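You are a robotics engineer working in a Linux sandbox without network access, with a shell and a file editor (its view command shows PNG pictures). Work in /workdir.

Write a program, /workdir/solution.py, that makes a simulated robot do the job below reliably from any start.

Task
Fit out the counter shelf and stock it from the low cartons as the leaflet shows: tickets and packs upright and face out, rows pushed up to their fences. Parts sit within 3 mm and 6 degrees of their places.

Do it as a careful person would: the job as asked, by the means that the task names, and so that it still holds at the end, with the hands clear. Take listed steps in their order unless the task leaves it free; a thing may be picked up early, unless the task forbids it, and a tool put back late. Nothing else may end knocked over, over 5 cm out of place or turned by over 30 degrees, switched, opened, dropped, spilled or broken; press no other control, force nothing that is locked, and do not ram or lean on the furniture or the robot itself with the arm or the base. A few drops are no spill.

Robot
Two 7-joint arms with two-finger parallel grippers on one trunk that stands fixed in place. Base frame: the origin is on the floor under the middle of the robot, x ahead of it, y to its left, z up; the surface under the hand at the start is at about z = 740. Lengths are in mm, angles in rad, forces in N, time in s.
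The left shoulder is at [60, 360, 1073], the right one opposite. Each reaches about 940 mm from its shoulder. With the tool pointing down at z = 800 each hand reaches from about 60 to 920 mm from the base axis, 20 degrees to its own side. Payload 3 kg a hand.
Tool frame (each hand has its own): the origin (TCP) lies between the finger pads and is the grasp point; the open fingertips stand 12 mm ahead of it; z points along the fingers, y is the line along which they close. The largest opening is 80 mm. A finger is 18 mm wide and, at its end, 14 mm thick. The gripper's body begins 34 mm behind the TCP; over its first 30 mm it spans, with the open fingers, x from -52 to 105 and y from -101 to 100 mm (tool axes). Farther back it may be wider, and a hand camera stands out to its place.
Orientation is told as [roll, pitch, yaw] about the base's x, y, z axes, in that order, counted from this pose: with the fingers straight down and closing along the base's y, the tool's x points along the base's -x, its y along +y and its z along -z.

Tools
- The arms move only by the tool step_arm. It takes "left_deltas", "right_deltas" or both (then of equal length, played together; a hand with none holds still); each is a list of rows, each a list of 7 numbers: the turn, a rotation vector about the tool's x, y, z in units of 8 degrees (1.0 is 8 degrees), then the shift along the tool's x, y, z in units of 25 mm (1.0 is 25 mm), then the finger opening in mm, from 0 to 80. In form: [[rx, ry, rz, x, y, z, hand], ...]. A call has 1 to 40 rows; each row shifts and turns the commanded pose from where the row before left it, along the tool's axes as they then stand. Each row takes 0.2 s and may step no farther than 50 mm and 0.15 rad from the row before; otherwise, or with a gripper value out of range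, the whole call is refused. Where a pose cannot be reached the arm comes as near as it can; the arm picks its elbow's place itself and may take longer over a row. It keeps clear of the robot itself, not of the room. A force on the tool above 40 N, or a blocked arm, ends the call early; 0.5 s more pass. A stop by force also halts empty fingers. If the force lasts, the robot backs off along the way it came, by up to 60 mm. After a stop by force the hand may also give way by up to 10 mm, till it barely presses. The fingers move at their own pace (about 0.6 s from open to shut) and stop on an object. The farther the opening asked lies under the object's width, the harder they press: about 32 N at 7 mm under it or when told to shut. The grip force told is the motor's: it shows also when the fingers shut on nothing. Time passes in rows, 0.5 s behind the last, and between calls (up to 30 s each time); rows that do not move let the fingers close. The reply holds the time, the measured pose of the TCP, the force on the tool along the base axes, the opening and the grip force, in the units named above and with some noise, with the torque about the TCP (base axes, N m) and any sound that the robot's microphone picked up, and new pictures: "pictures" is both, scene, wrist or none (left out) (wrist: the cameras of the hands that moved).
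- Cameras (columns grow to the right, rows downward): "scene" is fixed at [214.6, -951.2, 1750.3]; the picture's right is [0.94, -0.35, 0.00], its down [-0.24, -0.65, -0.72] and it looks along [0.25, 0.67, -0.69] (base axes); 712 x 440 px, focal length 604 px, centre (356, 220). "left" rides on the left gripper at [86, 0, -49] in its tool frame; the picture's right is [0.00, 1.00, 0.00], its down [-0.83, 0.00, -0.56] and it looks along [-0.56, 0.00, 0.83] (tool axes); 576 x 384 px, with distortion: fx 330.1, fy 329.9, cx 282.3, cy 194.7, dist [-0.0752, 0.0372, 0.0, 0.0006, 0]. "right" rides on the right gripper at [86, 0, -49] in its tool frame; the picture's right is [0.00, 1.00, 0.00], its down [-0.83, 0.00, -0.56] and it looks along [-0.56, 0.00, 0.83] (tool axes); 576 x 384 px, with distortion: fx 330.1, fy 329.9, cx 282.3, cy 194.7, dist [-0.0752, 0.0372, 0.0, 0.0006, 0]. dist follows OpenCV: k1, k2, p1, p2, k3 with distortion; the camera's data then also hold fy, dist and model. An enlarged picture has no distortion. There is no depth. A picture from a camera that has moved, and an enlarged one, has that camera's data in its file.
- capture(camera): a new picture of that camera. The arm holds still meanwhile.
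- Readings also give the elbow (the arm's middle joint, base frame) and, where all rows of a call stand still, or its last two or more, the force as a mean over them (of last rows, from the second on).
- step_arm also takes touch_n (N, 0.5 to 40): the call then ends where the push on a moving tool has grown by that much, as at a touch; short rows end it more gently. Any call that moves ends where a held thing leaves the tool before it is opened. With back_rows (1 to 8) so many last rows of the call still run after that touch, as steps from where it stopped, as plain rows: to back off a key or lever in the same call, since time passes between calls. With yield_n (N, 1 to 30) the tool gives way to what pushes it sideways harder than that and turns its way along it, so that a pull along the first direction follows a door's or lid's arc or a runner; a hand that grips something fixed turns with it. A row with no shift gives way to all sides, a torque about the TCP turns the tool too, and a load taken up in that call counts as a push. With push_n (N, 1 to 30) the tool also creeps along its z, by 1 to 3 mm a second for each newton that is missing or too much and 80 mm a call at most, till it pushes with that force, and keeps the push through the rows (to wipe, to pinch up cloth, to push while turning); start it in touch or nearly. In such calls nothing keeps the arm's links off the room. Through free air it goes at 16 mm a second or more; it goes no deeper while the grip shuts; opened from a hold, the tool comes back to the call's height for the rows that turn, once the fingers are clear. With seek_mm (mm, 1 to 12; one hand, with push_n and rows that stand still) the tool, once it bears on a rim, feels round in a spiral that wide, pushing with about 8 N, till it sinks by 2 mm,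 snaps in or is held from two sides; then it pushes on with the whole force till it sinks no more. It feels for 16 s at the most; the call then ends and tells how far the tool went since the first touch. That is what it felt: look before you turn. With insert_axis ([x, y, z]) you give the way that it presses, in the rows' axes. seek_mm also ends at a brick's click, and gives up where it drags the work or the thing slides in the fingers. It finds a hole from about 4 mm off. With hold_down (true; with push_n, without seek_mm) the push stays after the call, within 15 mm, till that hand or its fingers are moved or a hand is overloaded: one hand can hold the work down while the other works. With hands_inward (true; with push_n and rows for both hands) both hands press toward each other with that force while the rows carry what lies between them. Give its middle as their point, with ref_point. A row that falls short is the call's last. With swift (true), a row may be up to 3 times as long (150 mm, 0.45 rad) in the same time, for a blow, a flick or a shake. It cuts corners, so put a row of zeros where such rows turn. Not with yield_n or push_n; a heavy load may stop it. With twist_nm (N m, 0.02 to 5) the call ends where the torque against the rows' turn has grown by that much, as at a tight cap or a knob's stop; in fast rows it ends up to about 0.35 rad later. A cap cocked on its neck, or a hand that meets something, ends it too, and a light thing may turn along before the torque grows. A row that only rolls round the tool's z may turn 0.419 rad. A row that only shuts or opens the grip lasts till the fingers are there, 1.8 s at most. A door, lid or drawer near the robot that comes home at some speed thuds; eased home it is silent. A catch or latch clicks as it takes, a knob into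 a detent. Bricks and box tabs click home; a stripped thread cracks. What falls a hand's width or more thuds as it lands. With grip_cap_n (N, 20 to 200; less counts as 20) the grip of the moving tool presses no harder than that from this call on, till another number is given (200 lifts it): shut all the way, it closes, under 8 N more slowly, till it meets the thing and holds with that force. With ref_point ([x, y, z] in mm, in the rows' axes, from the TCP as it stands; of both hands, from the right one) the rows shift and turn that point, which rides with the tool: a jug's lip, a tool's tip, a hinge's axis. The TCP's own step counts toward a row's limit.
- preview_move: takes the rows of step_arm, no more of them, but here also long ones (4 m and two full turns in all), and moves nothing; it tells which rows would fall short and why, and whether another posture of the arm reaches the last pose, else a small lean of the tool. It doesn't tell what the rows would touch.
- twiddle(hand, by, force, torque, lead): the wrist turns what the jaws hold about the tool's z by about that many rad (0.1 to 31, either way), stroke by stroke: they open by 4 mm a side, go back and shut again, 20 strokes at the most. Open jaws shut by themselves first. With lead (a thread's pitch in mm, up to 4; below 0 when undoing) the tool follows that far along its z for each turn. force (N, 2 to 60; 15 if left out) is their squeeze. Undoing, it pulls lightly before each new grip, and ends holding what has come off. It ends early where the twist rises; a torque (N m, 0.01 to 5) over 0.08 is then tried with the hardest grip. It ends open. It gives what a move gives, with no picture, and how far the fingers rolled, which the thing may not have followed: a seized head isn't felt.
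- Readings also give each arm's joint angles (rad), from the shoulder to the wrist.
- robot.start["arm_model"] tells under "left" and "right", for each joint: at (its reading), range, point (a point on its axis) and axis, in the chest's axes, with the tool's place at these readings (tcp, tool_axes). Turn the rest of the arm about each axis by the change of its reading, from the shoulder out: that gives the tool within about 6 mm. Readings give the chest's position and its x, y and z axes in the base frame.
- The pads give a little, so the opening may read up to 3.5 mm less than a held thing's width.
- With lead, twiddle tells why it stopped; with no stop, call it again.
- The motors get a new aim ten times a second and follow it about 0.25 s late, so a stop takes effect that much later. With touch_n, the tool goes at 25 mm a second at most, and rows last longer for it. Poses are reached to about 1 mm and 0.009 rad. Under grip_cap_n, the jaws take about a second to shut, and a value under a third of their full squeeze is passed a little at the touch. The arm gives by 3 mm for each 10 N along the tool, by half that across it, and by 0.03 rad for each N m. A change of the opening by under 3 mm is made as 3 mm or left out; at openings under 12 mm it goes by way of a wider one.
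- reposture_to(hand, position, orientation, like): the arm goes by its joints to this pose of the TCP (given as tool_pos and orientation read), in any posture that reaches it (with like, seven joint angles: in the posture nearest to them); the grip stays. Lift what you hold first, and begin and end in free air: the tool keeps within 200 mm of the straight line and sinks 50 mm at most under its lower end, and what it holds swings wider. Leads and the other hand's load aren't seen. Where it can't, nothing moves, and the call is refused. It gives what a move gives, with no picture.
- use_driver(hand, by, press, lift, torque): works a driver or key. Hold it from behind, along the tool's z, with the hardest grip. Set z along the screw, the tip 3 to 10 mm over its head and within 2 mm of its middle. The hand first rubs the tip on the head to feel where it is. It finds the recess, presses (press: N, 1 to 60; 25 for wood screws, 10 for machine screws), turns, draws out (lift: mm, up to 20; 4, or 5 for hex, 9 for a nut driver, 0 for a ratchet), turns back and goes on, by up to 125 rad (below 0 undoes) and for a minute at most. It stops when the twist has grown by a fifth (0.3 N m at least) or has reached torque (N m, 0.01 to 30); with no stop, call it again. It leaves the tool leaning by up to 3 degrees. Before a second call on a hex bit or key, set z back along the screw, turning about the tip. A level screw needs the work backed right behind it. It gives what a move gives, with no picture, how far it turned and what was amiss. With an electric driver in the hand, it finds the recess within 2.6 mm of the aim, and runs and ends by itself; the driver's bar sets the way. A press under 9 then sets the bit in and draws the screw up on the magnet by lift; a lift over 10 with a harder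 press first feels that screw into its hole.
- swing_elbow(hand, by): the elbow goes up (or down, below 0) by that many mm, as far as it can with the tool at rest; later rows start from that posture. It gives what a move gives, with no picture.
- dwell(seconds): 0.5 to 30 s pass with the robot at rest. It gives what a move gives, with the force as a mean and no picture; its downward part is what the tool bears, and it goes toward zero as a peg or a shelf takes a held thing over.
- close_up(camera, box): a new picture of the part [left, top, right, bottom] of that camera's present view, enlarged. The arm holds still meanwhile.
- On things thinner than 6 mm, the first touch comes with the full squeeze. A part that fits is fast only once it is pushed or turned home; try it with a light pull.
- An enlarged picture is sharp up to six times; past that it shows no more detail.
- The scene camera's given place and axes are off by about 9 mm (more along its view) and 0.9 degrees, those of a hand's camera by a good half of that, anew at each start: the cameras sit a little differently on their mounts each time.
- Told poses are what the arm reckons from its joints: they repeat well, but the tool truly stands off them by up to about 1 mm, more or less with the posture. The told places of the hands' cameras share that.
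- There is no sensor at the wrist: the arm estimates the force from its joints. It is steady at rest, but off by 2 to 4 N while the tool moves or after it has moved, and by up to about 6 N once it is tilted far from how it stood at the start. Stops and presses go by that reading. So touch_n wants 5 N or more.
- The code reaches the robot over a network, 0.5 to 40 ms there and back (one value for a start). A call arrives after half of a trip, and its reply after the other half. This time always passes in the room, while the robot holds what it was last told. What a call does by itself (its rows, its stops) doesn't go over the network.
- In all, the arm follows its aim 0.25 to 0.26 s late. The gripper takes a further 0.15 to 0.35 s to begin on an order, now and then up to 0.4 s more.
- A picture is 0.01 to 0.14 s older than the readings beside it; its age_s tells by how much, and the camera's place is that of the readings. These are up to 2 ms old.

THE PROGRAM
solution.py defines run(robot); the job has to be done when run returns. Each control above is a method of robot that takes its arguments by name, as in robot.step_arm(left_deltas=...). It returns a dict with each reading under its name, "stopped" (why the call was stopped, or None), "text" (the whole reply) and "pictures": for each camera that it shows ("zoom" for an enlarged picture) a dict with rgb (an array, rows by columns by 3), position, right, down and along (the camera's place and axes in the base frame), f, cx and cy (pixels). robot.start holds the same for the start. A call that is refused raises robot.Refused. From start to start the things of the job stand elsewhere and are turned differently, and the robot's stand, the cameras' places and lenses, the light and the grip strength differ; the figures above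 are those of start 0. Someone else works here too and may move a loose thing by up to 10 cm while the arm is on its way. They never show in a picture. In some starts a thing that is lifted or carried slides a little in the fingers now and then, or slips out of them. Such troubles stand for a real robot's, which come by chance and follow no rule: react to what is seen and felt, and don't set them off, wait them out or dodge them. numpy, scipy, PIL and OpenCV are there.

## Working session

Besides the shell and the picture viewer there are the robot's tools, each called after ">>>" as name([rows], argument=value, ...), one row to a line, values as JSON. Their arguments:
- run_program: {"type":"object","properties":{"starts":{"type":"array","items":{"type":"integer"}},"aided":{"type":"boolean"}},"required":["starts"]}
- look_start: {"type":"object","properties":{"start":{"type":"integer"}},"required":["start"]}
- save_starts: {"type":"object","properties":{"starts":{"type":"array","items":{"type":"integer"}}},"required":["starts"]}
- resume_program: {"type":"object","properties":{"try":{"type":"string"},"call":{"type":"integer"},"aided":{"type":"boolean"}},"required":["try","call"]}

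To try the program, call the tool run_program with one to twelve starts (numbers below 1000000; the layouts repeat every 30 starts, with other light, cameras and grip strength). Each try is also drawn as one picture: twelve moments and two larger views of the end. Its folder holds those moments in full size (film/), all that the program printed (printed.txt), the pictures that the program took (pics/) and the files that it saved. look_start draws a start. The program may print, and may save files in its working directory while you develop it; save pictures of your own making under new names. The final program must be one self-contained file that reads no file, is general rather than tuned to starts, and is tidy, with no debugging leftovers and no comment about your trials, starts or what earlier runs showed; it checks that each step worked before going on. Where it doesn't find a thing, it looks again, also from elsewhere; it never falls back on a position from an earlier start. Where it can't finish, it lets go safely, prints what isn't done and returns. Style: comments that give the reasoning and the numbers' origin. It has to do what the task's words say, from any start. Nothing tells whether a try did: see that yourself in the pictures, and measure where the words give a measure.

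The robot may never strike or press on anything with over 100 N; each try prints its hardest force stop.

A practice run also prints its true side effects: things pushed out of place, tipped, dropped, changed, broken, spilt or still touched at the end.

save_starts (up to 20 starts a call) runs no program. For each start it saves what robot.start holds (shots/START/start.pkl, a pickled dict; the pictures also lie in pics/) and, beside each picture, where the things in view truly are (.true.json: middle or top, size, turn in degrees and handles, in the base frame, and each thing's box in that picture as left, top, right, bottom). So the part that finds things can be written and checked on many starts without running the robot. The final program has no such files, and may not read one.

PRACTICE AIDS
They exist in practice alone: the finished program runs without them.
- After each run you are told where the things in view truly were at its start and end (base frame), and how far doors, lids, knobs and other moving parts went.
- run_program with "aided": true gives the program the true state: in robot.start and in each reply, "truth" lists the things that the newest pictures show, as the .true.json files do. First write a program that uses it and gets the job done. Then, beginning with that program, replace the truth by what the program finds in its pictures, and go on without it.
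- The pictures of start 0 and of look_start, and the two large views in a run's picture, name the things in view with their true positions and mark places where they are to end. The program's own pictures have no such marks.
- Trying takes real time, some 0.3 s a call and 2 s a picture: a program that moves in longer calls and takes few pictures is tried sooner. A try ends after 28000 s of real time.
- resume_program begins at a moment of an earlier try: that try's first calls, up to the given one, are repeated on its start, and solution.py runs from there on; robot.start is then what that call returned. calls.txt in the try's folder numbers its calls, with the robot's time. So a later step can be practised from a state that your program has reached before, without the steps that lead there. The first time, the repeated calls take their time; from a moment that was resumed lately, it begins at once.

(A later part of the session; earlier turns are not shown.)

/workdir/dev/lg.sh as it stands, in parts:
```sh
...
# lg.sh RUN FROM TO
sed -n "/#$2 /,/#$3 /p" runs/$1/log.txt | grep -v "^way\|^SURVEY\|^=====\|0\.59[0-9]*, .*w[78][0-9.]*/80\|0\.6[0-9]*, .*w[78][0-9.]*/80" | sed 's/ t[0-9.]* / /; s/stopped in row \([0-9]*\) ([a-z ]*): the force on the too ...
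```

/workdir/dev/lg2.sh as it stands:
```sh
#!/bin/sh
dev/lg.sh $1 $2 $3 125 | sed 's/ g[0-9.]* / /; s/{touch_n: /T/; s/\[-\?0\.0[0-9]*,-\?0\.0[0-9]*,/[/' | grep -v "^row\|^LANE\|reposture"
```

```bash
cd /workdir; cat src/30_things.py src/40_handling.py
```

```text
# ---------------------------------------------------------------- the loose things
# A thing's frame: the origin is the middle of its top and y runs along it. Its face is toward
# -x, so that it faces out when it is turned like the shelf.

RACK_Z, CARTON_Z = 746.0, 744.0           # the floors that the things stand on at first
RAILS_Z, RACK_HALF = 756.0, (54.5, 223.0) # the top of the rack, and half its width and length
RACK_SLOTS = 31.0 * np.arange(-1.5, 2)    # across it; each lies between two rails 6 mm wide
PACK_ROUNDING = 7.0                       # radius of a pack's long edges
GENTLE, FIRM = 20, 200                    # the lowest cap on the grip's force, and none
PATTERN_MM = 0.5
HALF_TURN = Frame.at(yaw=np.pi)


def bar(half_length, half_width, y=0.0, point=0.0):
    """The outline of a bar along y, with ends that are pointed by so much."""
    half = np.array([[-half_width, half_length], [0, half_length + point], [half_width, half_length]])
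    return np.vstack([half, -half]) + [0, y]


def oval(half_length, half_width, y):
    turn = np.linspace(0, 2 * np.pi, 24, endpoint=False)
    return np.transpose([half_width * np.cos(turn), y + half_length * np.sin(turn)])


class Kind:
    """A kind of thing: its size, and the patches (colour, outline) that it shows from above."""

    def __init__(self, name, length, thickness, height, *patches, lettered=False):
        self.name, self.length, self.thickness, self.height = name, length, thickness, height
        self.is_pack, self.lettered = thickness > 10, lettered
        self.squeeze = GENTLE if self.is_pack else FIRM
        self.span = 80 if self.is_pack else height + 8       # the opening that goes round top and foot
        self.end = patches[0][1][:, 1].max()
        self.colours = [colour for colour, _ in patches]
        self.blur = 1.6 if self.is_pack else 1.0
        half = np.ceil(np.array([thickness, length]) / 2 + 6)
        self.grid = grid(*(np.arange(-h, h + 0.1, PATTERN_MM) for h in half))
        self.kernels = np.dstack([self.kernel(outline + half) for _, outline in patches]) / len(patches)

    def middle(self, frame):
        return frame @ Frame([0, 0, -self.height / 2])

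    def top(self, middle):
        return middle @ Frame([0, 0, self.height / 2])

    def box(self, frame):
        """The box (frame of its middle, half sizes) round a thing of this kind, with 2 mm to spare."""
        return self.middle(frame), np.array([self.thickness, self.length, self.height]) / 2 + 2

    def kernel(self, outline):
        """Weights that answer 1 to a patch of this outline and 0 to an even ground. The ends count
        as much as the long sides, since they alone tell where a thin plate is along its slot."""
        fine = np.zeros(np.multiply(self.grid.shape[:2], 5), np.float32)
        cv2.fillPoly(fine, [np.int32(np.round(outline[:, ::-1] * 5 / PATTERN_MM + 2))], 1.0)
        mask = cv2.resize(fine, None, fx=0.2, fy=0.2, interpolation=cv2.INTER_AREA)
        bends = [gaussian_filter(mask, self.blur / PATTERN_MM, order) for order in ((2, 0), (0, 2))]
        return sum(bend / np.sum(bend * mask) for bend in bends) / 2


# The colours and outlines are as a hand camera sees them from 155 mm straight above. Rounded
# things look a little smaller from there than they are.
WHITE = (225, 225, 230)
DIVIDER = Kind("divider", 149, 4, 56, ((76, 88, 165), bar(69.3, 2)))
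LONG_FENCE = Kind("long fence", 142, 3, 43, (WHITE, bar(71, 1.5)))
SHORT_FENCE = Kind("short fence", 106, 3, 43, (WHITE, bar(53, 1.5)))
BLUE_TICKET = Kind("blue ticket", 80, 3, 51, ((84, 113, 180), bar(40, 1.5)))
YELLOW_TICKET = Kind("yellow ticket", 80, 3, 51, ((238, 207, 92), bar(40, 1.5)))
PURPLE_TICKET = Kind("purple ticket", 80, 3, 51, ((128, 103, 172), bar(40, 1.5)))
TRAVEL = Kind("travel pack", 130, 36, 64, ((37, 47, 147), bar(40, 14.5, point=18)),
              ((175, 192, 225), oval(9, 6, 29.2)))
POCKET = Kind("pocket pack", 100, 34, 66, ((39, 42, 106), bar(27, 14, point=15)),
              ((212, 195, 95), oval(7.5, 6.5, 24.3)), ((228, 228, 220), oval(8, 7, 0)),
              ((165, 190, 230), oval(7.5, 6.5, -23.8)))
LAVENDER = Kind("lavender pack", 136, 30, 86, ((150, 120, 215), bar(45, 12, point=13)),
                ((220, 210, 240), bar(19.3, 2.8, -19.8)), lettered=True)
PACKS = (TRAVEL, POCKET, LAVENDER)
FENCES = (LONG_FENCE, SHORT_FENCE)
TICKETS = (BLUE_TICKET, YELLOW_TICKET, PURPLE_TICKET)
KINDS = (DIVIDER, *FENCES, *TICKETS, *PACKS)
CARTON = Kind("carton", 320, 160, 32, ((170, 125, 75), bar(160, 80)))


def likeness(rgb, colour):
    """From 0 to 1. Hue counts for more than brightness, which changes with the light. Overexposure
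    pales a colour; that is allowed for, down to 0.6 of its saturation."""
    colour = np.float32(colour)
    gain = np.minimum(rgb[..., [colour.argmin()]], 255 * (colour.min() / colour.max()) ** 0.6) / colour.min()
    off = np.log(rgb + 8) - np.log(np.minimum(gain.clip(1, 2.5) * colour, 255) + 8)
    hue = np.sum((off - off.mean(-1, keepdims=True)) ** 2, -1)
    brighter = np.log(rgb + 8).mean(-1) - np.log(colour + 8).mean()
    return 1 / (1 + hue / 0.3 ** 2 + np.maximum(-brighter / 0.9, brighter / 1.6) ** 2) ** 2


def lettering(picture, frame):
    """How much the brightness varies along the right half of a top. Letters make it vary; a
    streak of glare, which is just as white, does not."""
    band = picture.sample(picture.grey, frame(grid(np.arange(-2, 2.1), np.arange(-38, -2, 0.5))))[0]
    return np.mean(abs(gaussian_filter1d(band.mean(0), 1, order=1)))


def whole_plate(picture, kind, frame):
    """Whether a plate's colour runs all along its top and stops at both sides, unlike at the edge of a
    lying one. A flat top shows no break in its shade, unlike plates in a line; and a short plate
    shows both its ends, unlike a part of something longer. Mere shading makes steps of up to 0.13."""
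    ys = np.linspace(-1, 1, int(2 * kind.end) + 7) * (kind.end + 3)
    lines = picture.sample(picture.rgb, frame(grid([-7, -0.5, 0, 0.5, 7], ys)))[0]
    left, middle, right = likeness(lines[::2, 8:-8], kind.colours[0] * picture.arm.cast)
    shades = np.log(lines[1:4].mean(0) + 8)
    steps = np.linalg.norm(shades[4:] - shades[:-4], axis=1)
    return (np.percentile(middle, 10) > 0.11 * np.median(middle)
            and max(np.median(left), np.median(right)) < 0.75 * np.median(middle)
            and (kind is DIVIDER or steps[7:-7].max() < 0.22)
            and (kind in (DIVIDER, LONG_FENCE) or min(steps[:3].max(), steps[-3:].max()) > 0.15))


def top_band(picture, kind, frame, doubt):
    """How well a plate's top shows beside this frame, and how far beside it. Its faces have much the
    same colour, so the top is told as a bright band between two edges. A band that is off by the
    doubt counts half."""
    xs, half = np.arange(-10, 10.1, 0.25), 2 * kind.thickness
    shades = np.median(picture.sample(picture.rgb, frame(grid(xs, kind.end * np.linspace(-0.8, 0.8, 33))))[0], 1)
    edges = np.linalg.norm(5 * gaussian_filter1d(np.log(shades + 8), 2, 0, order=1), axis=1).clip(0, 0.6)
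    weights = likeness(shades, kind.colours[0] * picture.arm.cast) * shades.mean(1) / np.mean(kind.colours[0])
    xs, scores = xs[half:-half], weights[half:-half] * np.sqrt(edges[2 * half:] * edges[:-2 * half])
    best = np.argmax(scores / (1 + (xs / doubt) ** 2))
    return scores[best], xs[best]


def sightings(picture, kind, guess, reach, turn, count=1):
    """The best matches (score, frame) of a kind's top in a picture taken from above, within
    reach (along x and y) and turn of the guess, and at its height."""
    maps = np.dstack([likeness(picture.rgb, colour * picture.arm.cast) for colour in kind.colours])
    mm = kind.blur
    half = int(kind.length / 2 / mm) + 8
    xs, ys = (mm * np.arange(-int(r / mm) - half, int(r / mm) + half + 1) for r in reach)
    plan = picture.sample(maps, guess(grid(xs, ys)))[0]
    yaws = np.linspace(-turn, turn, 2 * int(turn * kind.length / (4 * mm)) + 3)
    if kind.is_pack:
        yaws = np.concatenate([yaws, yaws + np.pi])
    square = grid(*[mm * np.arange(-half, half + 1)] * 2)
    scores = []
    for yaw in yaws:
        where = np.float32((Frame.at(yaw=-yaw)(square) - kind.grid[0, 0]) / PATTERN_MM)
        turned = cv2.remap(kind.kernels, where[..., 1], where[..., 0], cv2.INTER_LINEAR)
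        scores.append(cv2.matchTemplate(plan, turned, cv2.TM_CCORR))
    best, which = np.max(scores, 0), np.argmax(scores, 0)

    def refined(start):
        def placed(x):
            return start @ Frame.at(x[0], x[1], 0, x[2] / 50)

        fit = minimize(lambda x: -np.vdot(picture.sample(maps, placed(x)(kind.grid))[0], kind.kernels),
                       np.zeros(3), method="Nelder-Mead",
                       options=dict(initial_simplex=0.7 * np.eye(4, 3), xatol=0.03, fatol=1))
        return -fit.fun, placed(fit.x)

    found = []
    for _ in range(count):
        i, j = np.unravel_index(best.argmax(), best.shape)
        score, frame = refined(guess @ Frame.at(xs[i + half], ys[j + half], 0, yaws[which[i, j]]))
        if kind.lettered and lettering(picture, frame @ HALF_TURN) > lettering(picture, frame):
            score, frame = refined(frame @ HALF_TURN)
        found.append((score, frame))
        di, dj = int((kind.thickness / 2 + 14) / mm), int(0.6 * kind.length / mm)
        best[max(i - di, 0):i + di, max(j - dj, 0):j + dj] = -1
    return sorted(found, key=lambda sighting: -sighting[0])


def genuine(picture, kind, score, frame):
    """Whether a sighting is of this kind, and not of one that looks somewhat like it."""
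    if not kind.is_pack:
        return score > 0.24 and whole_plate(picture, kind, frame)
    return score > 0.18 and all(
        score > sightings(picture, other, frame.shifted(UP * (other.height - kind.height)),
                          (12, 16), 0.1)[0][0]
        for other in PACKS if other is not kind)


def vetted(picture, kind, guess, reach, turn, count):
    """Sightings, the best first, with 1 added to the scores of the genuine ones."""
    return sorted(((min(score, 1) + genuine(picture, kind, score, frame), frame)
                   for score, frame in sightings(picture, kind, guess, reach, turn, count)),
                  key=lambda sighting: -sighting[0])



# ---------------------------------------------------------------- taking and setting down

SEAT_DEPTH = 12.0          # every slot's floor lies this far under the deck
FINGER_GAP = 16.5          # a finger's thickness, and room to open a little
SAG = 15.0                 # a thing may have slid down this far and still be held
VIEW_HEIGHT = 155.0        # the longest thing just fills a picture from here
CARRY_PACE = 25.0          # mm a row

# What a hand holds: the tool's pose in the thing's frame, the opening, and where it came from.
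Load = namedtuple("Load", "kind grip width home")


def grip_on(arm, kind, along=0.0):
    """The tool's pose in the frame of a thing that it holds by its faces, with the camera to the
    arm's own side. A pack is taken high, so that the gripper clears the taller packs beside it."""
    depth = 14 if not kind.is_pack else 8 if kind is LAVENDER else 6
    return hand(0, arm.side * along, -depth, -arm.side * np.pi / 2)


def leaning(kind, angle):
    """A pack's frame, in its upright one, once it has rolled back by this angle on the rounded
    edge of its foot."""
    centre = np.array([kind.thickness / 2 - PACK_ROUNDING, 0, PACK_ROUNDING - kind.height])
    return Frame(centre + [PACK_ROUNDING * angle, 0, 0]) @ Frame.at(pitch=angle) @ Frame(-centre)


def inspect(arm, kind, frame, reach=(22, 40)):
    """An upright thing's frame, measured from straight above, where an error in its height does
    not shift it. None if no such thing stands within reach of the frame."""
    for _ in range(4):
        picture = arm.look_down(frame.origin + VIEW_HEIGHT * UP, wrap(frame.yaw, np.pi))
        score, seen = max(vetted(picture, kind, frame, reach, 0.15, 1 if kind.is_pack else 3),
                          key=lambda sighting: sighting[0] - np.linalg.norm(sighting[1].origin - frame.origin) / 200)
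        log('see', kind.name, arm.robot.n, round(score, 2), seen.origin, round(np.degrees(seen.yaw), 1), true_of(arm, kind, seen))
        off, frame = abs((frame.inverse() @ seen).origin), seen
        if off[0] < kind.thickness / 6 + 2 and off[1] < 8:
            break
    return frame if score > 1 + 0.35 * kind.is_pack else None


def gauge(arm, kind, place):
    """How far a plate's top stands beside its place, and how far above it. The first shows from
    straight above; the second by how much the top shifts when it is seen from one side."""
    across, slopes = [0], []
    for aside, doubt in ((0, 20), (60 * np.sign(place.axes[:, 0] @ (arm.shoulder + [550, 0, 0] - place.origin)), 3.5)):
        picture = arm.look_down(place([aside, 0, VIEW_HEIGHT]), wrap(place.yaw, np.pi))
        score, off = top_band(picture, kind, place @ Frame([across[-1], 0, 0]), doubt)
        log('placed', arm.robot.n, round(score, 2), off, true_of(arm, kind, place @ Frame([across[-1] + off, 0, 0])))
        if score < 0.08:
            raise Astray("it does not stand in its slot", kind, place)
        across.append(across[-1] + off)
        eye = place.inverse()(picture.eye)
        slopes.append((across[-1] - eye[0]) / eye[2])
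    high = (across[2] - across[1]) / (slopes[1] - slopes[0])
    log('GAUGE', kind.name, round(across[1], 1), round(high, 1))
    return across[1], high


def close_on(arm, load, force):
    """Shuts the fingers and checks by their opening that they hold the load. On a plate they shut
    no farther than needed, so that a miss does not sweep it away."""
    arm.grip(0 if load.kind.is_pack else max(0, load.width - 8), grip_cap_n=force)
    if not -2 < arm.width - load.width < 2 + 2.5 * load.kind.is_pack:      # a pack may stand a little askew
        raise Astray("the fingers did not close on it", load.kind, arm.pose @ load.grip.inverse())
    arm.load = load


def take(arm, kind, frame, grip):
    """Grips an upright thing by its faces and eases it off its floor."""
    grasp = frame @ grip
    arm.opening = kind.thickness + (7 if kind.is_pack else 9)
    arm.move(*arm.way_to(grasp.at_height(frame.origin[2] + 55), frame.origin[2] + 55))
    arm.feel(grasp, touch_n=8)
    short = arm.pose.origin - grasp.origin
    if np.linalg.norm(short) > 4:
        raise Astray("the fingers did not get round it", kind, frame)
    close_on(arm, Load(kind, grip.shifted(short[2] * UP), kind.thickness, frame), kind.squeeze)
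    arm.move(arm.pose.shifted(15 * UP), pace=5)


def carry(arm, place):
    """Lifts the load clear of everything that stands, and takes it across to above the place."""
    kind, grip = arm.load.kind, arm.load.grip
    tallest = DECK_Z + (kind.height if kind.is_pack else DIVIDER.height - SEAT_DEPTH)
    up, *across, _ = arm.way_to(place @ grip, tallest + SAG + kind.height + grip.origin[2])
    arm.move(up, pace=CARRY_PACE)
    arm.move(*across, pace=CARRY_PACE)


def lower(arm, place, *via):
    """Lowers the load till it bears on something; returns how far above its place that is."""
    goal = place @ arm.load.grip
    near = min(SAG, arm.pose.origin[2] - goal.origin[2] + 3)
    arm.touch_down(*(goal.shifted(shift) for shift in (*via, near * UP, -4 * UP)))
    log('touch', arm.pose.origin - goal.origin)
    return arm.pose.origin[2] - goal.origin[2]


def let_go(arm, *via):
    """Opens no wider than needed, so as to touch no neighbour, and rises clear."""
    arm.load = None
    arm.grip(max(12, arm.width + 3.2))
    arm.move(*via, [arm.pose, *via][-1].at_height(arm.pose.origin[2] + 42), pace=7)


def stand(arm, place, room, slack=0.0):
    """Sets the pack down, coming in from a little behind so as not to graze what is in front.
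    If the row in front stands back by some slack, the pack's foot first shoves it up."""
    behind = place.shifted([slack, 0, 0])
    carry(arm, behind.shifted([room, 0, 0]))
    sag = lower(arm, behind, [room, 0, SAG + 8])
    if sag > SAG + 3:
        raise Trouble("something is in the way where it is to stand")
    if slack:
        skim = place.shifted((sag + 3) * UP) @ arm.load.grip
        arm.feel(arm.pose.shifted(3 * UP), skim.shifted([-1.5, 0, 0]), pace=2, touch_n=8)
        lower(arm, place)
    if place.axes[0, 2] < 0.1:
        return let_go(arm)
    # Once the front finger is above the row, the rear one tips the leaning pack forward.
    above = (place @ arm.load.grip).shifted(max(15, sag) * UP)
    let_go(arm, *(above.shifted([-ahead, 0, ahead / 4]) for ahead in (0, 2, 4, 6)))


def slot_in(arm, place, attempts):
    """Lowers the plate into a slot; returns whether it is in. If it bears early it has met the rim,
    or it has slid in the fingers and is home already; feeling round for the slot settles both."""
    goal = place @ arm.load.grip
    sank = False
    for attempt in range(attempts):
        aside = (arm.pose.origin - goal.origin) * [attempt, attempt, 0]
        start = arm.pose.origin[2] - goal.origin[2] + 3 * attempt
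        if lower(arm, place.shifted(aside), start * UP) < 3:
            return True
        caught = arm.step([[0.0] * 6] * 3, push_n=8, seek_mm=3)
        high = arm.pose.origin[2] - goal.origin[2]
        log('SEEK', arm.pose.origin - goal.origin, caught)
        if not caught:    # then its press stays in the commanded pose, at 0.4 mm a newton
            arm.feel(arm.pose.shifted(0.4 * arm.force))
        if high < 3:
            return True
        sank = sank or caught
    return high < (SAG + 3 if sank else 7)      # the lowest rim is 9 mm over its slot's floor


def nudge(arm, kind, place, lean):
    """Pushes a leaning plate's top slowly to its place with one finger, and no farther, or it
    would tip over to the other side. The tips stay above the lower plates beside it."""
    arm.opening = kind.thickness + 9
    start = place @ grip_on(arm, kind).at_height(7).shifted([lean, 0, 0])
    way = -place.axes[:, 0] * (lean + np.sign(lean) * 4.5)
    arm.move(*arm.way_to(start.shifted(15 * UP), place.origin[2] + 50))
    if not arm.feel(start, pace=6, touch_n=8):
        arm.feel(start.shifted(way), pace=1.2, touch_n=8)
    arm.move(start.shifted(0.7 * way + 2 * UP), start.shifted(0.7 * way + 25 * UP), pace=6)


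def put_back(arm):
    """Returns the load to where it was taken from."""
    home = arm.load.home
    carry(arm, home)
    if arm.load.kind.is_pack:
        lower(arm, home)
    else:
        slot_in(arm, home, 1)
    let_go(arm)
```

```bash
cd /workdir; sed -n "/===== travel pack 18/,/#318 /p" runs/067_start1077/log.txt | grep -v "^way\|reposture" | sed 's/stopped in row \([0-9]*\) ([a-z ]*): the force on the tool changed.*/TOUCH\1/' | cut -c1-190 | head -120
```

```text
===== travel pack 18.0 130.0
   #253 t492.8 r n17 [401.1, -621.3, 1050.6] [0.0, 0.0, 0.803] F[0.3, 0.1, -1.5] w79.9/80 g0.1  
   #255 t496.7 l n12 [506.5, 375.4, 1063.1] [0.004, 0.597, -1.566] F[2.5, 0.3, -1.3] w79.9/80 g0.1  
   #256 t497.5 l n1 [506.6, 375.2, 1063.1] [0.004, 0.595, -1.564] F[2.3, 0.4, -1.4] w79.9/80 g0.0 {'pictures': 'wrist'} 
   #257 t504.8 l n12 [401.8, 620.7, 1050.6] [-0.002, 0.003, -0.805] F[0.9, -1.4, -1.5] w79.9/80 g0.1  
   #259 t508.4 r n12 [505.7, -263.6, 1051.1] [-0.004, 0.595, 1.565] F[0.0, -1.0, -1.5] w79.9/80 g0.0  
   #260 t509.1 r n1 [505.7, -263.6, 1051.1] [-0.003, 0.595, 1.564] F[-0.4, -1.0, -1.1] w79.9/80 g0.1 {'pictures': 'wrist'} 
SURVEY travel pack True [513.42 400.52 776.  ] [-0.58  1.52  0.  ]
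SURVEY travel pack True [ 543.83 -293.92  776.  ] [187.83 -17.92   0.  ]
SURVEY travel pack True [ 359.81 -272.72  776.  ] [3.81 3.28 0.  ]
SURVEY travel pack False [ 496.06 -237.3   776.  ] [140.06  38.7    0.  ]
SURVEY travel pack False [640.49 428.14 776.  ] [126.49  29.14   0.  ]
SURVEY travel pack False [ 487.66 -316.67  776.  ] [131.66 -40.67   0.  ]
SURVEY pocket pack True [ 482.18 -287.6   777.  ] [  31.18 -686.6     0.  ]
SURVEY pocket pack True [451.33 399.57 777.  ] [0.33 0.57 0.  ]
SURVEY pocket pack True [638.55 399.16 777.  ] [-1.45  1.16  0.  ]
SURVEY lavender pack True [ 420.38 -280.58  787.  ] [  32.38 -679.58    0.  ]
SURVEY lavender pack True [389.35 399.82 787.  ] [1.35 0.82 0.  ]
SURVEY lavender pack True [575.61 399.39 787.  ] [-1.39  0.39  0.  ]
SURVEY lavender pack True [ 605.78 -301.31  787.  ] [  28.78 -700.31    0.  ]
   #261 t515.6 r n6 [548.6, -257.1, 864.0] [0.0, 0.597, 1.436] F[1.3, 0.2, -0.6] w79.9/80 g0.1  
   #262 t516.3 r n1 [548.3, -257.5, 863.6] [0.0, 0.595, 1.438] F[1.5, -0.4, -1.7] w79.9/80 g0.0 {'pictures': 'wrist'} 
see travel pack 262 1.54 [ 544.92 -294.22  808.  ] -6.6 None
   #263 t519.4 r n7 [544.6, -294.8, 863.5] [0.001, 0.003, 1.455] F[1.6, 0.1, -2.8] w43.0/43 g0.2  
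   #264 t522.3 r n2 [545.4, -294.5, 802.0] [0.0, -0.002, 1.455] F[1.2, 0.5, -1.2] w43.0/43 g0.0 {'touch_n': 8} 
   #265 t523.9 r n2 [545.6, -294.5, 802.0] [0.0, -0.002, 1.455] F[1.3, 0.3, -1.3] w35.8/0 g17.9 {'grip_cap_n': 20} 
   #266 t525.2 r n4 [545.3, -294.5, 816.3] [0.0, -0.002, 1.455] F[1.2, -1.0, -5.0] w35.8/0 g18.7  
   #267 t526.5 r n4 [544.5, -294.9, 905.1] [0.002, -0.003, 1.455] F[0.5, -0.3, -3.5] w35.8/0 g18.6  
   #268 t531.4 r n22 [494.2, 179.6, 906.3] [-0.005, -0.007, 1.567] F[0.5, 0.1, -3.2] w35.8/0 g18.6  
   #269 t534.6 r n3 [487.4, 179.6, 840.9] [-0.004, 0.002, 1.567] F[-0.5, 0.6, -3.0] w35.8/0 g18.5 {'touch_n': 7} 
   #270 t537.3 r n10 [488.7, 180.6, 825.9] [0.002, -0.002, 1.562] F[1.0, 0.5, -1.1] w35.8/0 g18.1 {'touch_n': 5.5} TOUCH10
touch [ 0.46  0.85 -0.56]
   #271 t538.8 r n2 [488.4, 179.7, 826.1] [0.002, -0.002, 1.562] F[0.4, 0.2, -0.8] w38.9/39 g0.1  
   #272 t540.7 r n7 [488.7, 179.5, 867.6] [0.002, -0.002, 1.562] F[-0.2, 0.2, -1.2] w38.9/39 g0.1  
   #273 t544.8 r n18 [449.8, 178.6, 888.6] [-0.004, 0.599, 3.14] F[2.4, -0.2, -3.7] w79.9/80 g0.0  
   #274 t545.5 r n1 [449.8, 178.7, 888.6] [-0.004, 0.599, 3.138] F[2.7, -0.3, -3.3] w79.9/80 g0.0 {'pictures': 'wrist'} 
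row 274 0.6 [-0.53 -0.7   0.  ] -0.3
LANE []
===== travel pack 54.0 130.0
   #275 t549.2 r n14 [361.1, -237.0, 864.5] [-0.002, 0.599, 1.524] F[1.1, 1.2, -1.5] w79.9/80 g0.1  
   #276 t549.9 r n1 [361.0, -236.7, 864.5] [-0.002, 0.597, 1.525] F[1.1, 1.2, -1.4] w79.9/80 g0.0 {'pictures': 'wrist'} 
see travel pack 276 1.58 [ 356.96 -274.07  808.  ] -4.4 err [0.96 1.93 0.  ] yaw -5.0 tilt 0
   #277 t553.6 r n7 [360.0, -242.0, 863.9] [-0.002, -0.004, 1.492] F[1.0, 0.4, -2.5] w42.6/43 g0.0  
   #278 t556.5 r n2 [359.1, -242.7, 802.5] [0.0, -0.002, 1.492] F[0.2, 0.9, -2.3] w42.6/43 g0.1 {'touch_n': 8} 
   #279 t557.9 r n2 [359.0, -242.7, 802.5] [0.007, 0.004, 1.492] F[-0.9, -0.6, -1.8] w35.8/0 g18.4 {'grip_cap_n': 20} 
   #280 t559.2 r n4 [358.9, -242.7, 817.2] [0.007, 0.002, 1.492] F[0.3, 0.4, -4.2] w35.8/0 g18.3  
   #281 t560.5 r n4 [358.2, -242.9, 905.1] [0.009, 0.002, 1.492] F[-0.5, 0.0, -3.1] w35.8/0 g18.5  
   #282 t565.4 r n22 [541.4, 212.4, 907.2] [-0.001, 0.0, 1.571] F[1.2, -0.3, -3.7] w35.8/0 g18.6  
   #283 t568.5 r n3 [541.2, 212.3, 842.2] [-0.002, -0.001, 1.562] F[0.7, 0.9, -1.8] w35.8/0 g19.1 {'touch_n': 7} 
   #284 t571.3 r n10 [540.3, 212.0, 826.7] [-0.002, 0.0, 1.562] F[0.8, -0.1, -0.8] w35.8/0 g18.9 {'touch_n': 5.5} TOUCH10
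touch [-0.07  0.33 -0.26]
   #285 t572.7 r n2 [539.9, 212.0, 826.9] [-0.003, -0.003, 1.567] F[-0.2, 0.1, -1.9] w38.8/39 g0.1  
   #286 t574.6 r n7 [540.2, 211.3, 868.4] [-0.002, -0.003, 1.567] F[-0.1, -0.3, -2.9] w38.8/39 g0.1  
   #287 t578.8 r n18 [503.0, 178.4, 889.5] [-0.005, 0.6, 3.138] F[1.6, -0.2, -2.6] w79.9/80 g0.0  
   #288 t579.5 r n1 [503.2, 178.2, 889.4] [-0.004, 0.601, 3.136] F[1.8, 0.0, -2.6] w79.9/80 g0.1 {'pictures': 'wrist'} 
row 288 0.6 [-0.35  0.12  0.  ] 0.6
row 288 0.19 [-1.46 -1.73  0.  ] 0.5
ASTRAY it does not stand in its row
   #289 t580.5 r n1 [503.2, 177.7, 899.8] [-0.004, 0.601, 3.136] F[2.3, 1.4, -4.5] w79.9/80 g0.0  
   #290 t586.0 r n25 [401.8, -620.7, 1048.9] [0.0, 0.002, 0.801] F[1.3, 2.0, -1.9] w79.9/80 g0.0  
===== travel pack 54.0 130.0
   #292 t590.5 l n14 [482.6, 135.6, 911.6] [0.002, 0.599, -1.566] F[0.4, 0.7, -1.8] w79.9/80 g0.1  
   #293 t591.3 l n1 [482.7, 135.8, 911.7] [0.002, 0.597, -1.566] F[0.5, 0.7, -1.9] w79.9/80 g0.1 {'pictures': 'wrist'} 
   #294 t592.8 l n5 [604.0, 135.9, 913.3] [-0.003, 0.599, -1.576] F[0.1, 0.2, -1.5] w79.9/80 g0.1  
   #295 t593.5 l n1 [603.7, 135.7, 913.4] [-0.002, 0.599, -1.576] F[0.3, 0.5, -1.3] w79.9/80 g0.0 {'pictures': 'wrist'} 
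   #296 t595.4 l n6 [484.0, 206.4, 912.5] [-0.002, 0.599, -1.574] F[2.1, -1.4, -0.4] w79.9/80 g0.0  
   #297 t596.1 l n1 [484.1, 206.3, 912.4] [-0.002, 0.599, -1.574] F[2.1, -1.4, -0.4] w79.9/80 g0.1 {'pictures': 'wrist'} 
   #298 t598.6 l n6 [364.4, 135.8, 912.8] [0.003, 0.599, -1.564] F[2.2, 0.3, 0.3] w79.9/80 g0.0  
   #299 t599.4 l n1 [364.3, 135.8, 912.8] [0.003, 0.599, -1.564] F[2.3, 0.4, 0.3] w79.9/80 g0.1 {'pictures': 'wrist'} 
   #300 t601.1 l n6 [482.6, 65.6, 912.6] [-0.002, 0.6, -1.574] F[1.1, 1.6, -2.3] w79.9/80 g0.0  
   #301 t601.8 l n1 [482.6, 65.5, 912.5] [0.0, 0.599, -1.572] F[1.0, 1.2, -2.2] w79.9/80 g0.0 {'pictures': 'wrist'} 
  L301 0.79/0.53 [480 179 796] [ 1  0 10] 
   #302 t614.0 l n18 [473.9, 178.7, 869.7] [0.002, 0.0, 0.009] F[2.7, 0.8, -0.5] w32.3/32 g0.1  
   #303 t615.2 l n1 [474.0, 178.8, 853.7] [0.0, -0.002, 0.01] F[2.2, 0.9, 0.0] w32.3/32 g0.1 {'touch_n': 7} 
   #304 t617.2 l n14 [474.2, 178.9, 844.2] [0.0, -0.002, 0.01] F[3.4, 1.2, -0.1] w32.3/32 g0.1 {'touch_n': 5.5} TOUCH7
TIP 10.145470639096319 23.749494492866763 832.5557555059668
   #305 t620.9 l n16 [446.3, 178.1, 829.8] [0.0, -0.002, 0.01] F[2.1, 0.5, -0.6] w32.3/32 g0.1 {'push_n': 5} 
   #306 t622.6 l n6 [446.4, 177.8, 849.1] [0.0, -0.002, 0.01] F[0.8, -0.6, -1.8] w32.3/32 g0.2  
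   #307 t626.9 l n19 [475.1, 135.6, 913.5] [0.005, 0.595, -1.562] F[1.8, 1.9, -0.8] w79.7/80 g0.1  
   #308 t627.6 l n1 [475.1, 135.6, 913.5] [0.005, 0.595, -1.56] F[1.8, 1.9, -0.7] w79.7/80 g0.0 {'pictures': 'wrist'} 
   #309 t629.2 l n5 [595.7, 135.3, 912.2] [-0.005, 0.598, -1.574] F[0.3, 0.6, -2.4] w79.7/80 g0.1  
   #310 t629.9 l n1 [595.5, 135.1, 912.3] [-0.004, 0.597, -1.576] F[0.2, -0.3, -2.0] w79.7/80 g0.1 {'pictures': 'wrist'} 
   #311 t631.6 l n6 [474.5, 205.3, 912.6] [-0.004, 0.597, -1.574] F[2.7, 1.2, -1.0] w79.7/80 g0.1  
   #312 t632.3 l n1 [474.8, 205.1, 912.6] [-0.005, 0.597, -1.574] F[2.6, 1.4, -1.0] w79.7/80 g0.1 {'pictures': 'wrist'} 
   #313 t634.1 l n6 [355.3, 135.5, 912.1] [0.002, 0.599, -1.573] F[2.6, 0.4, -1.4] w79.7/80 g0.0  
   #314 t634.8 l n1 [355.4, 135.5, 912.1] [0.0, 0.597, -1.573] F[2.6, 0.7, -1.6] w79.7/80 g0.0 {'pictures': 'wrist'} 
   #315 t636.5 l n6 [474.8, 65.2, 913.2] [0.007, 0.604, -1.567] F[0.4, 1.9, -2.3] w79.7/80 g0.1  
   #316 t637.3 l n1 [474.8, 65.2, 913.0] [0.007, 0.604, -1.565] F[0.8, 2.2, -2.2] w79.7/80 g0.1 {'pictures': 'wrist'} 
  L316 0.63/0.50 [504 178 796] [ 2  0 -6] 
   #317 t646.8 l n4 [497.7, 134.3, 895.9] [-0.005, 0.6, -1.532] F[1.7, 0.8, -1.3] w79.7/80 g0.0  
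   #318 t647.5 l n1 [497.6, 133.9, 896.0] [-0.005, 0.6, -1.532] F[1.7, 0.8, -1.3] w79.7/80 g0.0 {'pictures': 'wrist'} 
```

```bash
cd /workdir; cat dev/mo.py; python3 dev/mo.py runs/067_start1077 3 274 288 293 295 299 308
```

```text
import sys,glob,cv2,pickle,numpy as np
d=sys.argv[1]; cols=int(sys.argv[2]); ims=[]
for n in sys.argv[3:]:
    if '/' in n: d=n; continue
    im=cv2.imdecode(pickle.load(open(f'{d}/p{int(n):03d}.pkl','rb'))['pic']['rgb'],1); im=cv2.resize(im[::-1,::-1,::-1],(576,384)).copy(); cv2.putText(im,n,(5,375),0,.7,(0,255,255),2); ims.append(im)
while len(ims)%cols: ims.append(0*ims[0])
cv2.imwrite('view/a.jpg',np.vstack([np.hstack(ims[i:i+cols]) for i in range(0,len(ims),cols)]),[1,92])
```

View /workdir/view/a.jpg

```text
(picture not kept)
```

```bash
cd /workdir; for r in 067_start18 067_start1037; do echo "## $r"; sed -n "/===== lavender pack 15/,\$p" runs/$r/log.txt | grep "^see\|^row\|^LANE\|^touch\|=====\|w29\|w30\|w3[23]" | sed 's/stopped in row \([0-9]*\) ([a-z ]*): the force on the tool changed.*/TOUCH\1/; s/ t[0-9.]* / /; s/ g[0-9.]* / /; s/, /,/g' | cut -c1-170; done
```

```text
## 067_start18
===== lavender pack 15.0 -130.0
see lavender pack 397 1.4 [556.45 452.31 830.  ] -177.1 err [1.45 1.31 0.  ] yaw 183.0 tilt 0
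   #400 l n2 [555.4,452.1,821.0] [-0.005,-0.004,1.618] F[0.5,0.4,0.4] w29.8/0 {'grip_cap_n': 20} 
   #401 l n4 [555.5,452.1,835.7] [-0.005,-0.004,1.618] F[-0.6,0.7,-2.2] w29.8/0  
   #402 l n5 [555.4,452.2,946.7] [-0.003,-0.004,1.618] F[1.3,-0.6,-2.5] w29.8/0  
   #403 l n24 [488.8,-29.5,947.8] [-0.002,-0.007,-1.566] F[0.8,1.3,-1.9] w29.8/0  
   #404 l n3 [483.6,-28.8,859.8] [0.003,0.004,-1.571] F[0.5,-0.8,-2.0] w29.8/0 {'touch_n': 7} 
   #405 l n10 [484.8,-29.7,844.9] [-0.004,-0.002,-1.573] F[0.6,-0.1,-1.1] w29.8/0 {'touch_n': 5.5} TOUCH10
touch [ 1.27 -0.19  0.18]
row 409 0.56 [0.93 0.26 0.  ] -0.3
LANE [('lav',[14.8,-130.7,43.2],-90.0,0)]
===== lavender pack 45.0 -130.0
see lavender pack 413 1.53 [ 611.35 -228.8   830.  ] 5.8 None
   #416 r n2 [610.3,-227.4,821.9] [0.0,-0.004,1.672] F[-1.6,-2.0,1.1] w29.8/0 {'grip_cap_n': 20} 
   #417 r n4 [610.1,-228.0,837.0] [0.0,-0.004,1.672] F[-0.5,-1.0,-2.2] w29.8/0  
   #418 r n5 [609.9,-227.8,946.4] [0.002,-0.004,1.672] F[-0.1,0.6,-2.2] w29.8/0  
   #419 r n10 [534.2,-29.7,947.9] [0.223,0.0,1.575] F[1.6,-0.5,-1.9] w29.8/0  
   #420 r n3 [529.7,-29.9,860.8] [0.229,-0.007,1.567] F[0.7,-0.1,-1.0] w29.8/0 {'touch_n': 7} 
   #421 r n10 [530.1,-29.9,853.5] [0.234,0.004,1.567] F[0.7,0.0,-1.4] w29.8/0 {'touch_n': 5.5} TOUCH6
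touch [-0.55 -0.01  8.07]
   #422 r n2 [530.2,-29.9,853.6] [0.234,0.004,1.565] F[0.8,0.3,0.1] w32.6/33  
   #423 r n9 [524.7,-30.5,895.9] [0.227,-0.005,1.572] F[0.2,-0.8,-1.9] w32.6/33  
row 425 0.52 [ 0.96 -2.79  0.  ] -0.6
row 425 0.48 [2.05 0.11 0.  ] -1.0
LANE [('lav',[15.5,-129.2,43.7],-90.0,0)]
===== lavender pack 75.0 -130.0
see lavender pack 427 1.51 [ 422.77 -240.67  830.  ] 1.5 None
   #430 r n2 [422.2,-239.7,822.8] [0.0,0.003,1.59] F[-1.2,-0.8,1.1] w29.8/0 {'grip_cap_n': 20} 
   #431 r n4 [421.9,-239.9,837.3] [-0.002,0.003,1.59] F[0.3,-1.7,-3.0] w29.8/0  
   #432 r n5 [421.9,-240.1,948.4] [0.0,0.003,1.59] F[-0.1,-1.7,-3.1] w29.8/0  
   #433 r n12 [564.1,-29.0,947.4] [0.22,-0.002,1.578] F[0.8,-0.6,-1.0] w29.8/0  
   #434 r n3 [561.7,-30.9,860.9] [0.236,0.003,1.569] F[0.5,-0.4,-1.4] w29.8/0 {'touch_n': 7} 
   #435 r n10 [561.9,-29.6,846.9] [0.229,0.002,1.569] F[0.1,-0.4,-0.6] w29.8/0 {'touch_n': 5.5} TOUCH10
touch [0.16 0.42 0.79]
   #436 r n2 [562.0,-29.6,847.0] [0.229,0.002,1.569] F[0.4,-0.3,-0.1] w32.6/33  
   #437 r n10 [554.8,-30.3,888.2] [0.229,0.002,1.569] F[1.5,-0.1,-1.8] w32.6/33  
row 439 0.5 [1.33 0.13 0.  ] -0.2
row 439 0.47 [ 2.56 -2.86  0.  ] -0.8
row 441 0.48 [1.46 0.32 0.  ] -0.4
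LANE [('lav',[15.5,-129.2,43.7],-90.0,0)]
===== lavender pack 105.0 -130.0
see lavender pack 445 1.55 [367.7  438.84 830.  ] 5.2 err [ 0.7  -0.16  0.  ] yaw 5.0 tilt 0
   #448 l n2 [366.6,438.3,821.0] [0.002,0.0,-1.482] F[-0.2,0.1,-0.3] w29.8/0 {'grip_cap_n': 20} 
   #449 l n4 [366.2,438.4,836.1] [0.002,0.0,-1.482] F[0.4,-0.6,-2.3] w29.8/0  
   #450 l n5 [366.1,439.1,946.0] [0.0,0.0,-1.482] F[0.5,-0.9,-2.3] w29.8/0  
   #451 l n24 [595.4,-29.2,944.0] [-0.229,0.002,-1.564] F[-0.2,1.6,-2.9] w29.8/0  
   #452 l n3 [591.9,-30.0,860.1] [-0.229,0.003,-1.576] F[0.7,0.1,-1.3] w29.8/0 {'touch_n': 7} 
   #453 l n10 [591.0,-29.4,845.3] [-0.224,-0.002,-1.569] F[0.3,1.2,0.9] w29.8/0 {'touch_n': 5.5} TOUCH10
touch [-0.62 -0.12  0.49]
   #454 l n2 [590.3,-29.5,846.5] [-0.225,-0.002,-1.569] F[-4.7,1.4,2.4] w32.0/33  
   #455 l n9 [586.9,-28.8,886.7] [-0.225,-0.002,-1.569] F[0.1,-0.1,-1.3] w32.6/33  
row 457 0.57 [1.73 0.65 0.  ] -0.2
row 457 0.5 [ 2.7  -0.15  0.  ] -0.6
row 459 0.52 [ 1.25 -2.81  0.  ] -0.4
row 459 0.5 [1.93 0.23 0.  ] -0.9
LANE [('lav',[105.8,-129.9,43.2],-90.0,0),('lav',[14.8,-130.7,43.2],-90.0,0)]
## 067_start1037
===== lavender pack 15.0 -130.0
see lavender pack 401 1.53 [492.78 405.22 830.  ] 7.3 err [-1.22  1.22  0.  ] yaw 8.0 tilt 0
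   #404 l n2 [494.1,403.0,821.3] [0.0,0.0,-1.445] F[-3.1,-1.8,-0.2] w29.7/0 {'grip_cap_n': 20} 
   #405 l n4 [494.1,402.8,835.9] [-0.002,0.0,-1.447] F[-1.9,0.8,-2.7] w29.7/0  
   #406 l n5 [494.1,403.3,947.1] [-0.002,0.0,-1.447] F[-2.0,0.1,-2.0] w29.7/0  
   #407 l n22 [591.1,-80.2,946.3] [0.003,-0.002,-1.568] F[-2.4,0.4,-1.6] w29.7/0  
   #408 l n3 [582.5,-81.0,861.4] [-0.005,-0.003,-1.569] F[-0.4,0.3,-2.6] w29.7/0 {'touch_n': 7} 
   #409 l n10 [582.7,-81.0,845.1] [-0.005,-0.003,-1.569] F[-1.0,-1.0,1.3] w29.7/0 {'touch_n': 5.5} TOUCH10
touch [-0.3  -0.07 -0.43]
   #410 l n2 [582.7,-81.0,845.1] [-0.005,-0.003,-1.569] F[-1.0,-0.9,1.4] w32.7/33  
   #411 l n7 [582.9,-80.8,887.6] [-0.005,-0.003,-1.569] F[-0.8,1.3,-1.5] w32.7/33  
row 413 0.39 [-0.  -0.1  0. ] 0.4
LANE [('lav',[15.8,-131.1,42.9],-90.0,0)]
===== lavender pack 45.0 -130.0
see lavender pack 415 1.52 [680.93 425.28 830.  ] -174.9 err [-1.07  1.28  0.  ] yaw 185.0 tilt 0
   #418 l n2 [682.4,423.3,821.2] [-0.002,0.0,1.657] F[-0.4,0.4,0.6] w29.7/0 {'grip_cap_n': 20} 
   #419 l n4 [681.8,423.4,835.4] [0.0,0.0,1.657] F[-0.5,-0.1,-2.0] w29.7/0  
   #420 l n5 [682.7,423.1,947.4] [0.0,-0.002,1.657] F[-1.4,0.6,-0.6] w29.7/0  
   #421 l n26 [633.4,-81.0,945.8] [-0.232,0.0,-1.567] F[0.0,0.6,-1.4] w29.7/0  
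   #422 l n3 [631.0,-81.5,860.7] [-0.223,0.002,-1.574] F[-2.1,-0.4,-1.2] w29.7/0 {'touch_n': 7} 
   #423 l n10 [630.3,-82.0,845.3] [-0.229,-0.006,-1.574] F[-2.3,-1.0,3.6] w29.7/0 {'touch_n': 5.5} 
touch [ 0.17 -0.94 -0.01]
   #424 l n2 [630.3,-81.9,845.3] [-0.23,-0.005,-1.572] F[-1.4,-0.7,-1.3] w32.7/33  
   #425 l n10 [623.3,-80.7,883.7] [-0.23,-0.005,-1.574] F[-2.5,-0.6,-1.8] w32.7/33  
row 427 0.37 [ 0.43 -3.51  0.  ] -0.2
row 427 0.34 [1.1  0.36 0.  ] -0.9
LANE [('lav',[16.8,-130.1,42.9],-90.0,0),('lav',[46.8,-134.1,42.9],-90.0,0)]
===== lavender pack 75.0 -130.0
see lavender pack 431 1.43 [ 555.91 -279.69  830.  ] -4.1 None
   #434 r n2 [555.3,-280.7,821.9] [-0.004,0.0,1.503] F[1.9,2.2,-1.2] w29.7/0 {'grip_cap_n': 20} 
   #435 r n4 [554.9,-280.8,836.5] [-0.005,0.0,1.503] F[3.1,2.3,-1.4] w29.7/0  
   #436 r n5 [555.1,-281.2,946.9] [-0.004,0.0,1.503] F[1.8,3.4,-3.5] w29.7/0  
   #437 r n12 [664.6,-80.0,946.5] [0.231,-0.005,1.564] F[1.4,0.5,-2.1] w29.7/0  
   #438 r n3 [660.9,-80.6,860.2] [0.229,0.002,1.569] F[2.0,1.5,-0.1] w29.7/0 {'touch_n': 7} 
   #439 r n10 [660.5,-79.7,845.9] [0.229,0.0,1.571] F[2.1,0.7,0.3] w29.7/0 {'touch_n': 5.5} TOUCH10
touch [-0.01  0.22  0.58]
   #440 r n2 [660.5,-79.7,845.9] [0.229,0.0,1.569] F[2.5,0.9,0.3] w32.7/33  
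   #441 r n10 [654.4,-80.2,887.9] [0.229,0.0,1.569] F[3.4,1.5,-1.5] w32.7/33  
row 443 0.47 [0.01 0.03 0.  ] -0.4
row 443 0.42 [ 0.76 -2.98  0.  ] -1.0
row 445 0.4 [-0.21  0.67  0.  ] -0.3
LANE [('lav',[15.5,-130.2,43.4],-90.0,0),('lav',[45.5,-134.2,43.4],-90.0,0)]
===== lavender pack 105.0 -130.0
see lavender pack 447 1.48 [ 744.66 -285.37  830.  ] 0.0 None
   #450 r n2 [744.6,-285.8,822.3] [0.003,-0.002,1.573] F[0.7,1.5,0.1] w29.7/0 {'grip_cap_n': 20} 
   #451 r n4 [744.4,-286.2,837.2] [0.001,-0.002,1.571] F[1.6,2.3,-2.3] w29.7/0  
   #452 r n5 [743.9,-286.5,947.7] [0.003,-0.002,1.571] F[3.3,2.6,-2.1] w29.7/0  
   #453 r n10 [694.2,-80.5,946.6] [0.22,0.005,1.567] F[3.0,0.9,-1.2] w29.7/0  
   #454 r n3 [690.9,-78.9,861.5] [0.229,-0.002,1.576] F[3.3,0.9,-1.3] w29.7/0 {'touch_n': 7} 
   #455 r n10 [691.0,-79.4,846.4] [0.229,-0.002,1.567] F[3.4,1.3,-0.9] w29.7/0 {'touch_n': 5.5} TOUCH10
touch [-0.01  0.77  0.1 ]
   #456 r n2 [690.5,-79.8,846.9] [0.229,-0.002,1.567] F[1.5,0.7,1.6] w32.4/33  
   #457 r n10 [684.7,-80.0,888.6] [0.229,-0.002,1.567] F[2.5,1.1,-1.2] w32.7/33  
row 459 0.49 [ 0.43 -0.31  0.  ] -0.2
row 459 0.42 [ 1.5 -0.2  0. ] -0.9
row 461 0.43 [ 0.12 -3.33  0.  ] -0.5
row 461 0.41 [1.18 0.78 0.  ] -0.9
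LANE [('lav',[15.5,-130.2,43.4],-90.0,0),('lav',[45.5,-134.2,43.4],-90.0,0)]
```

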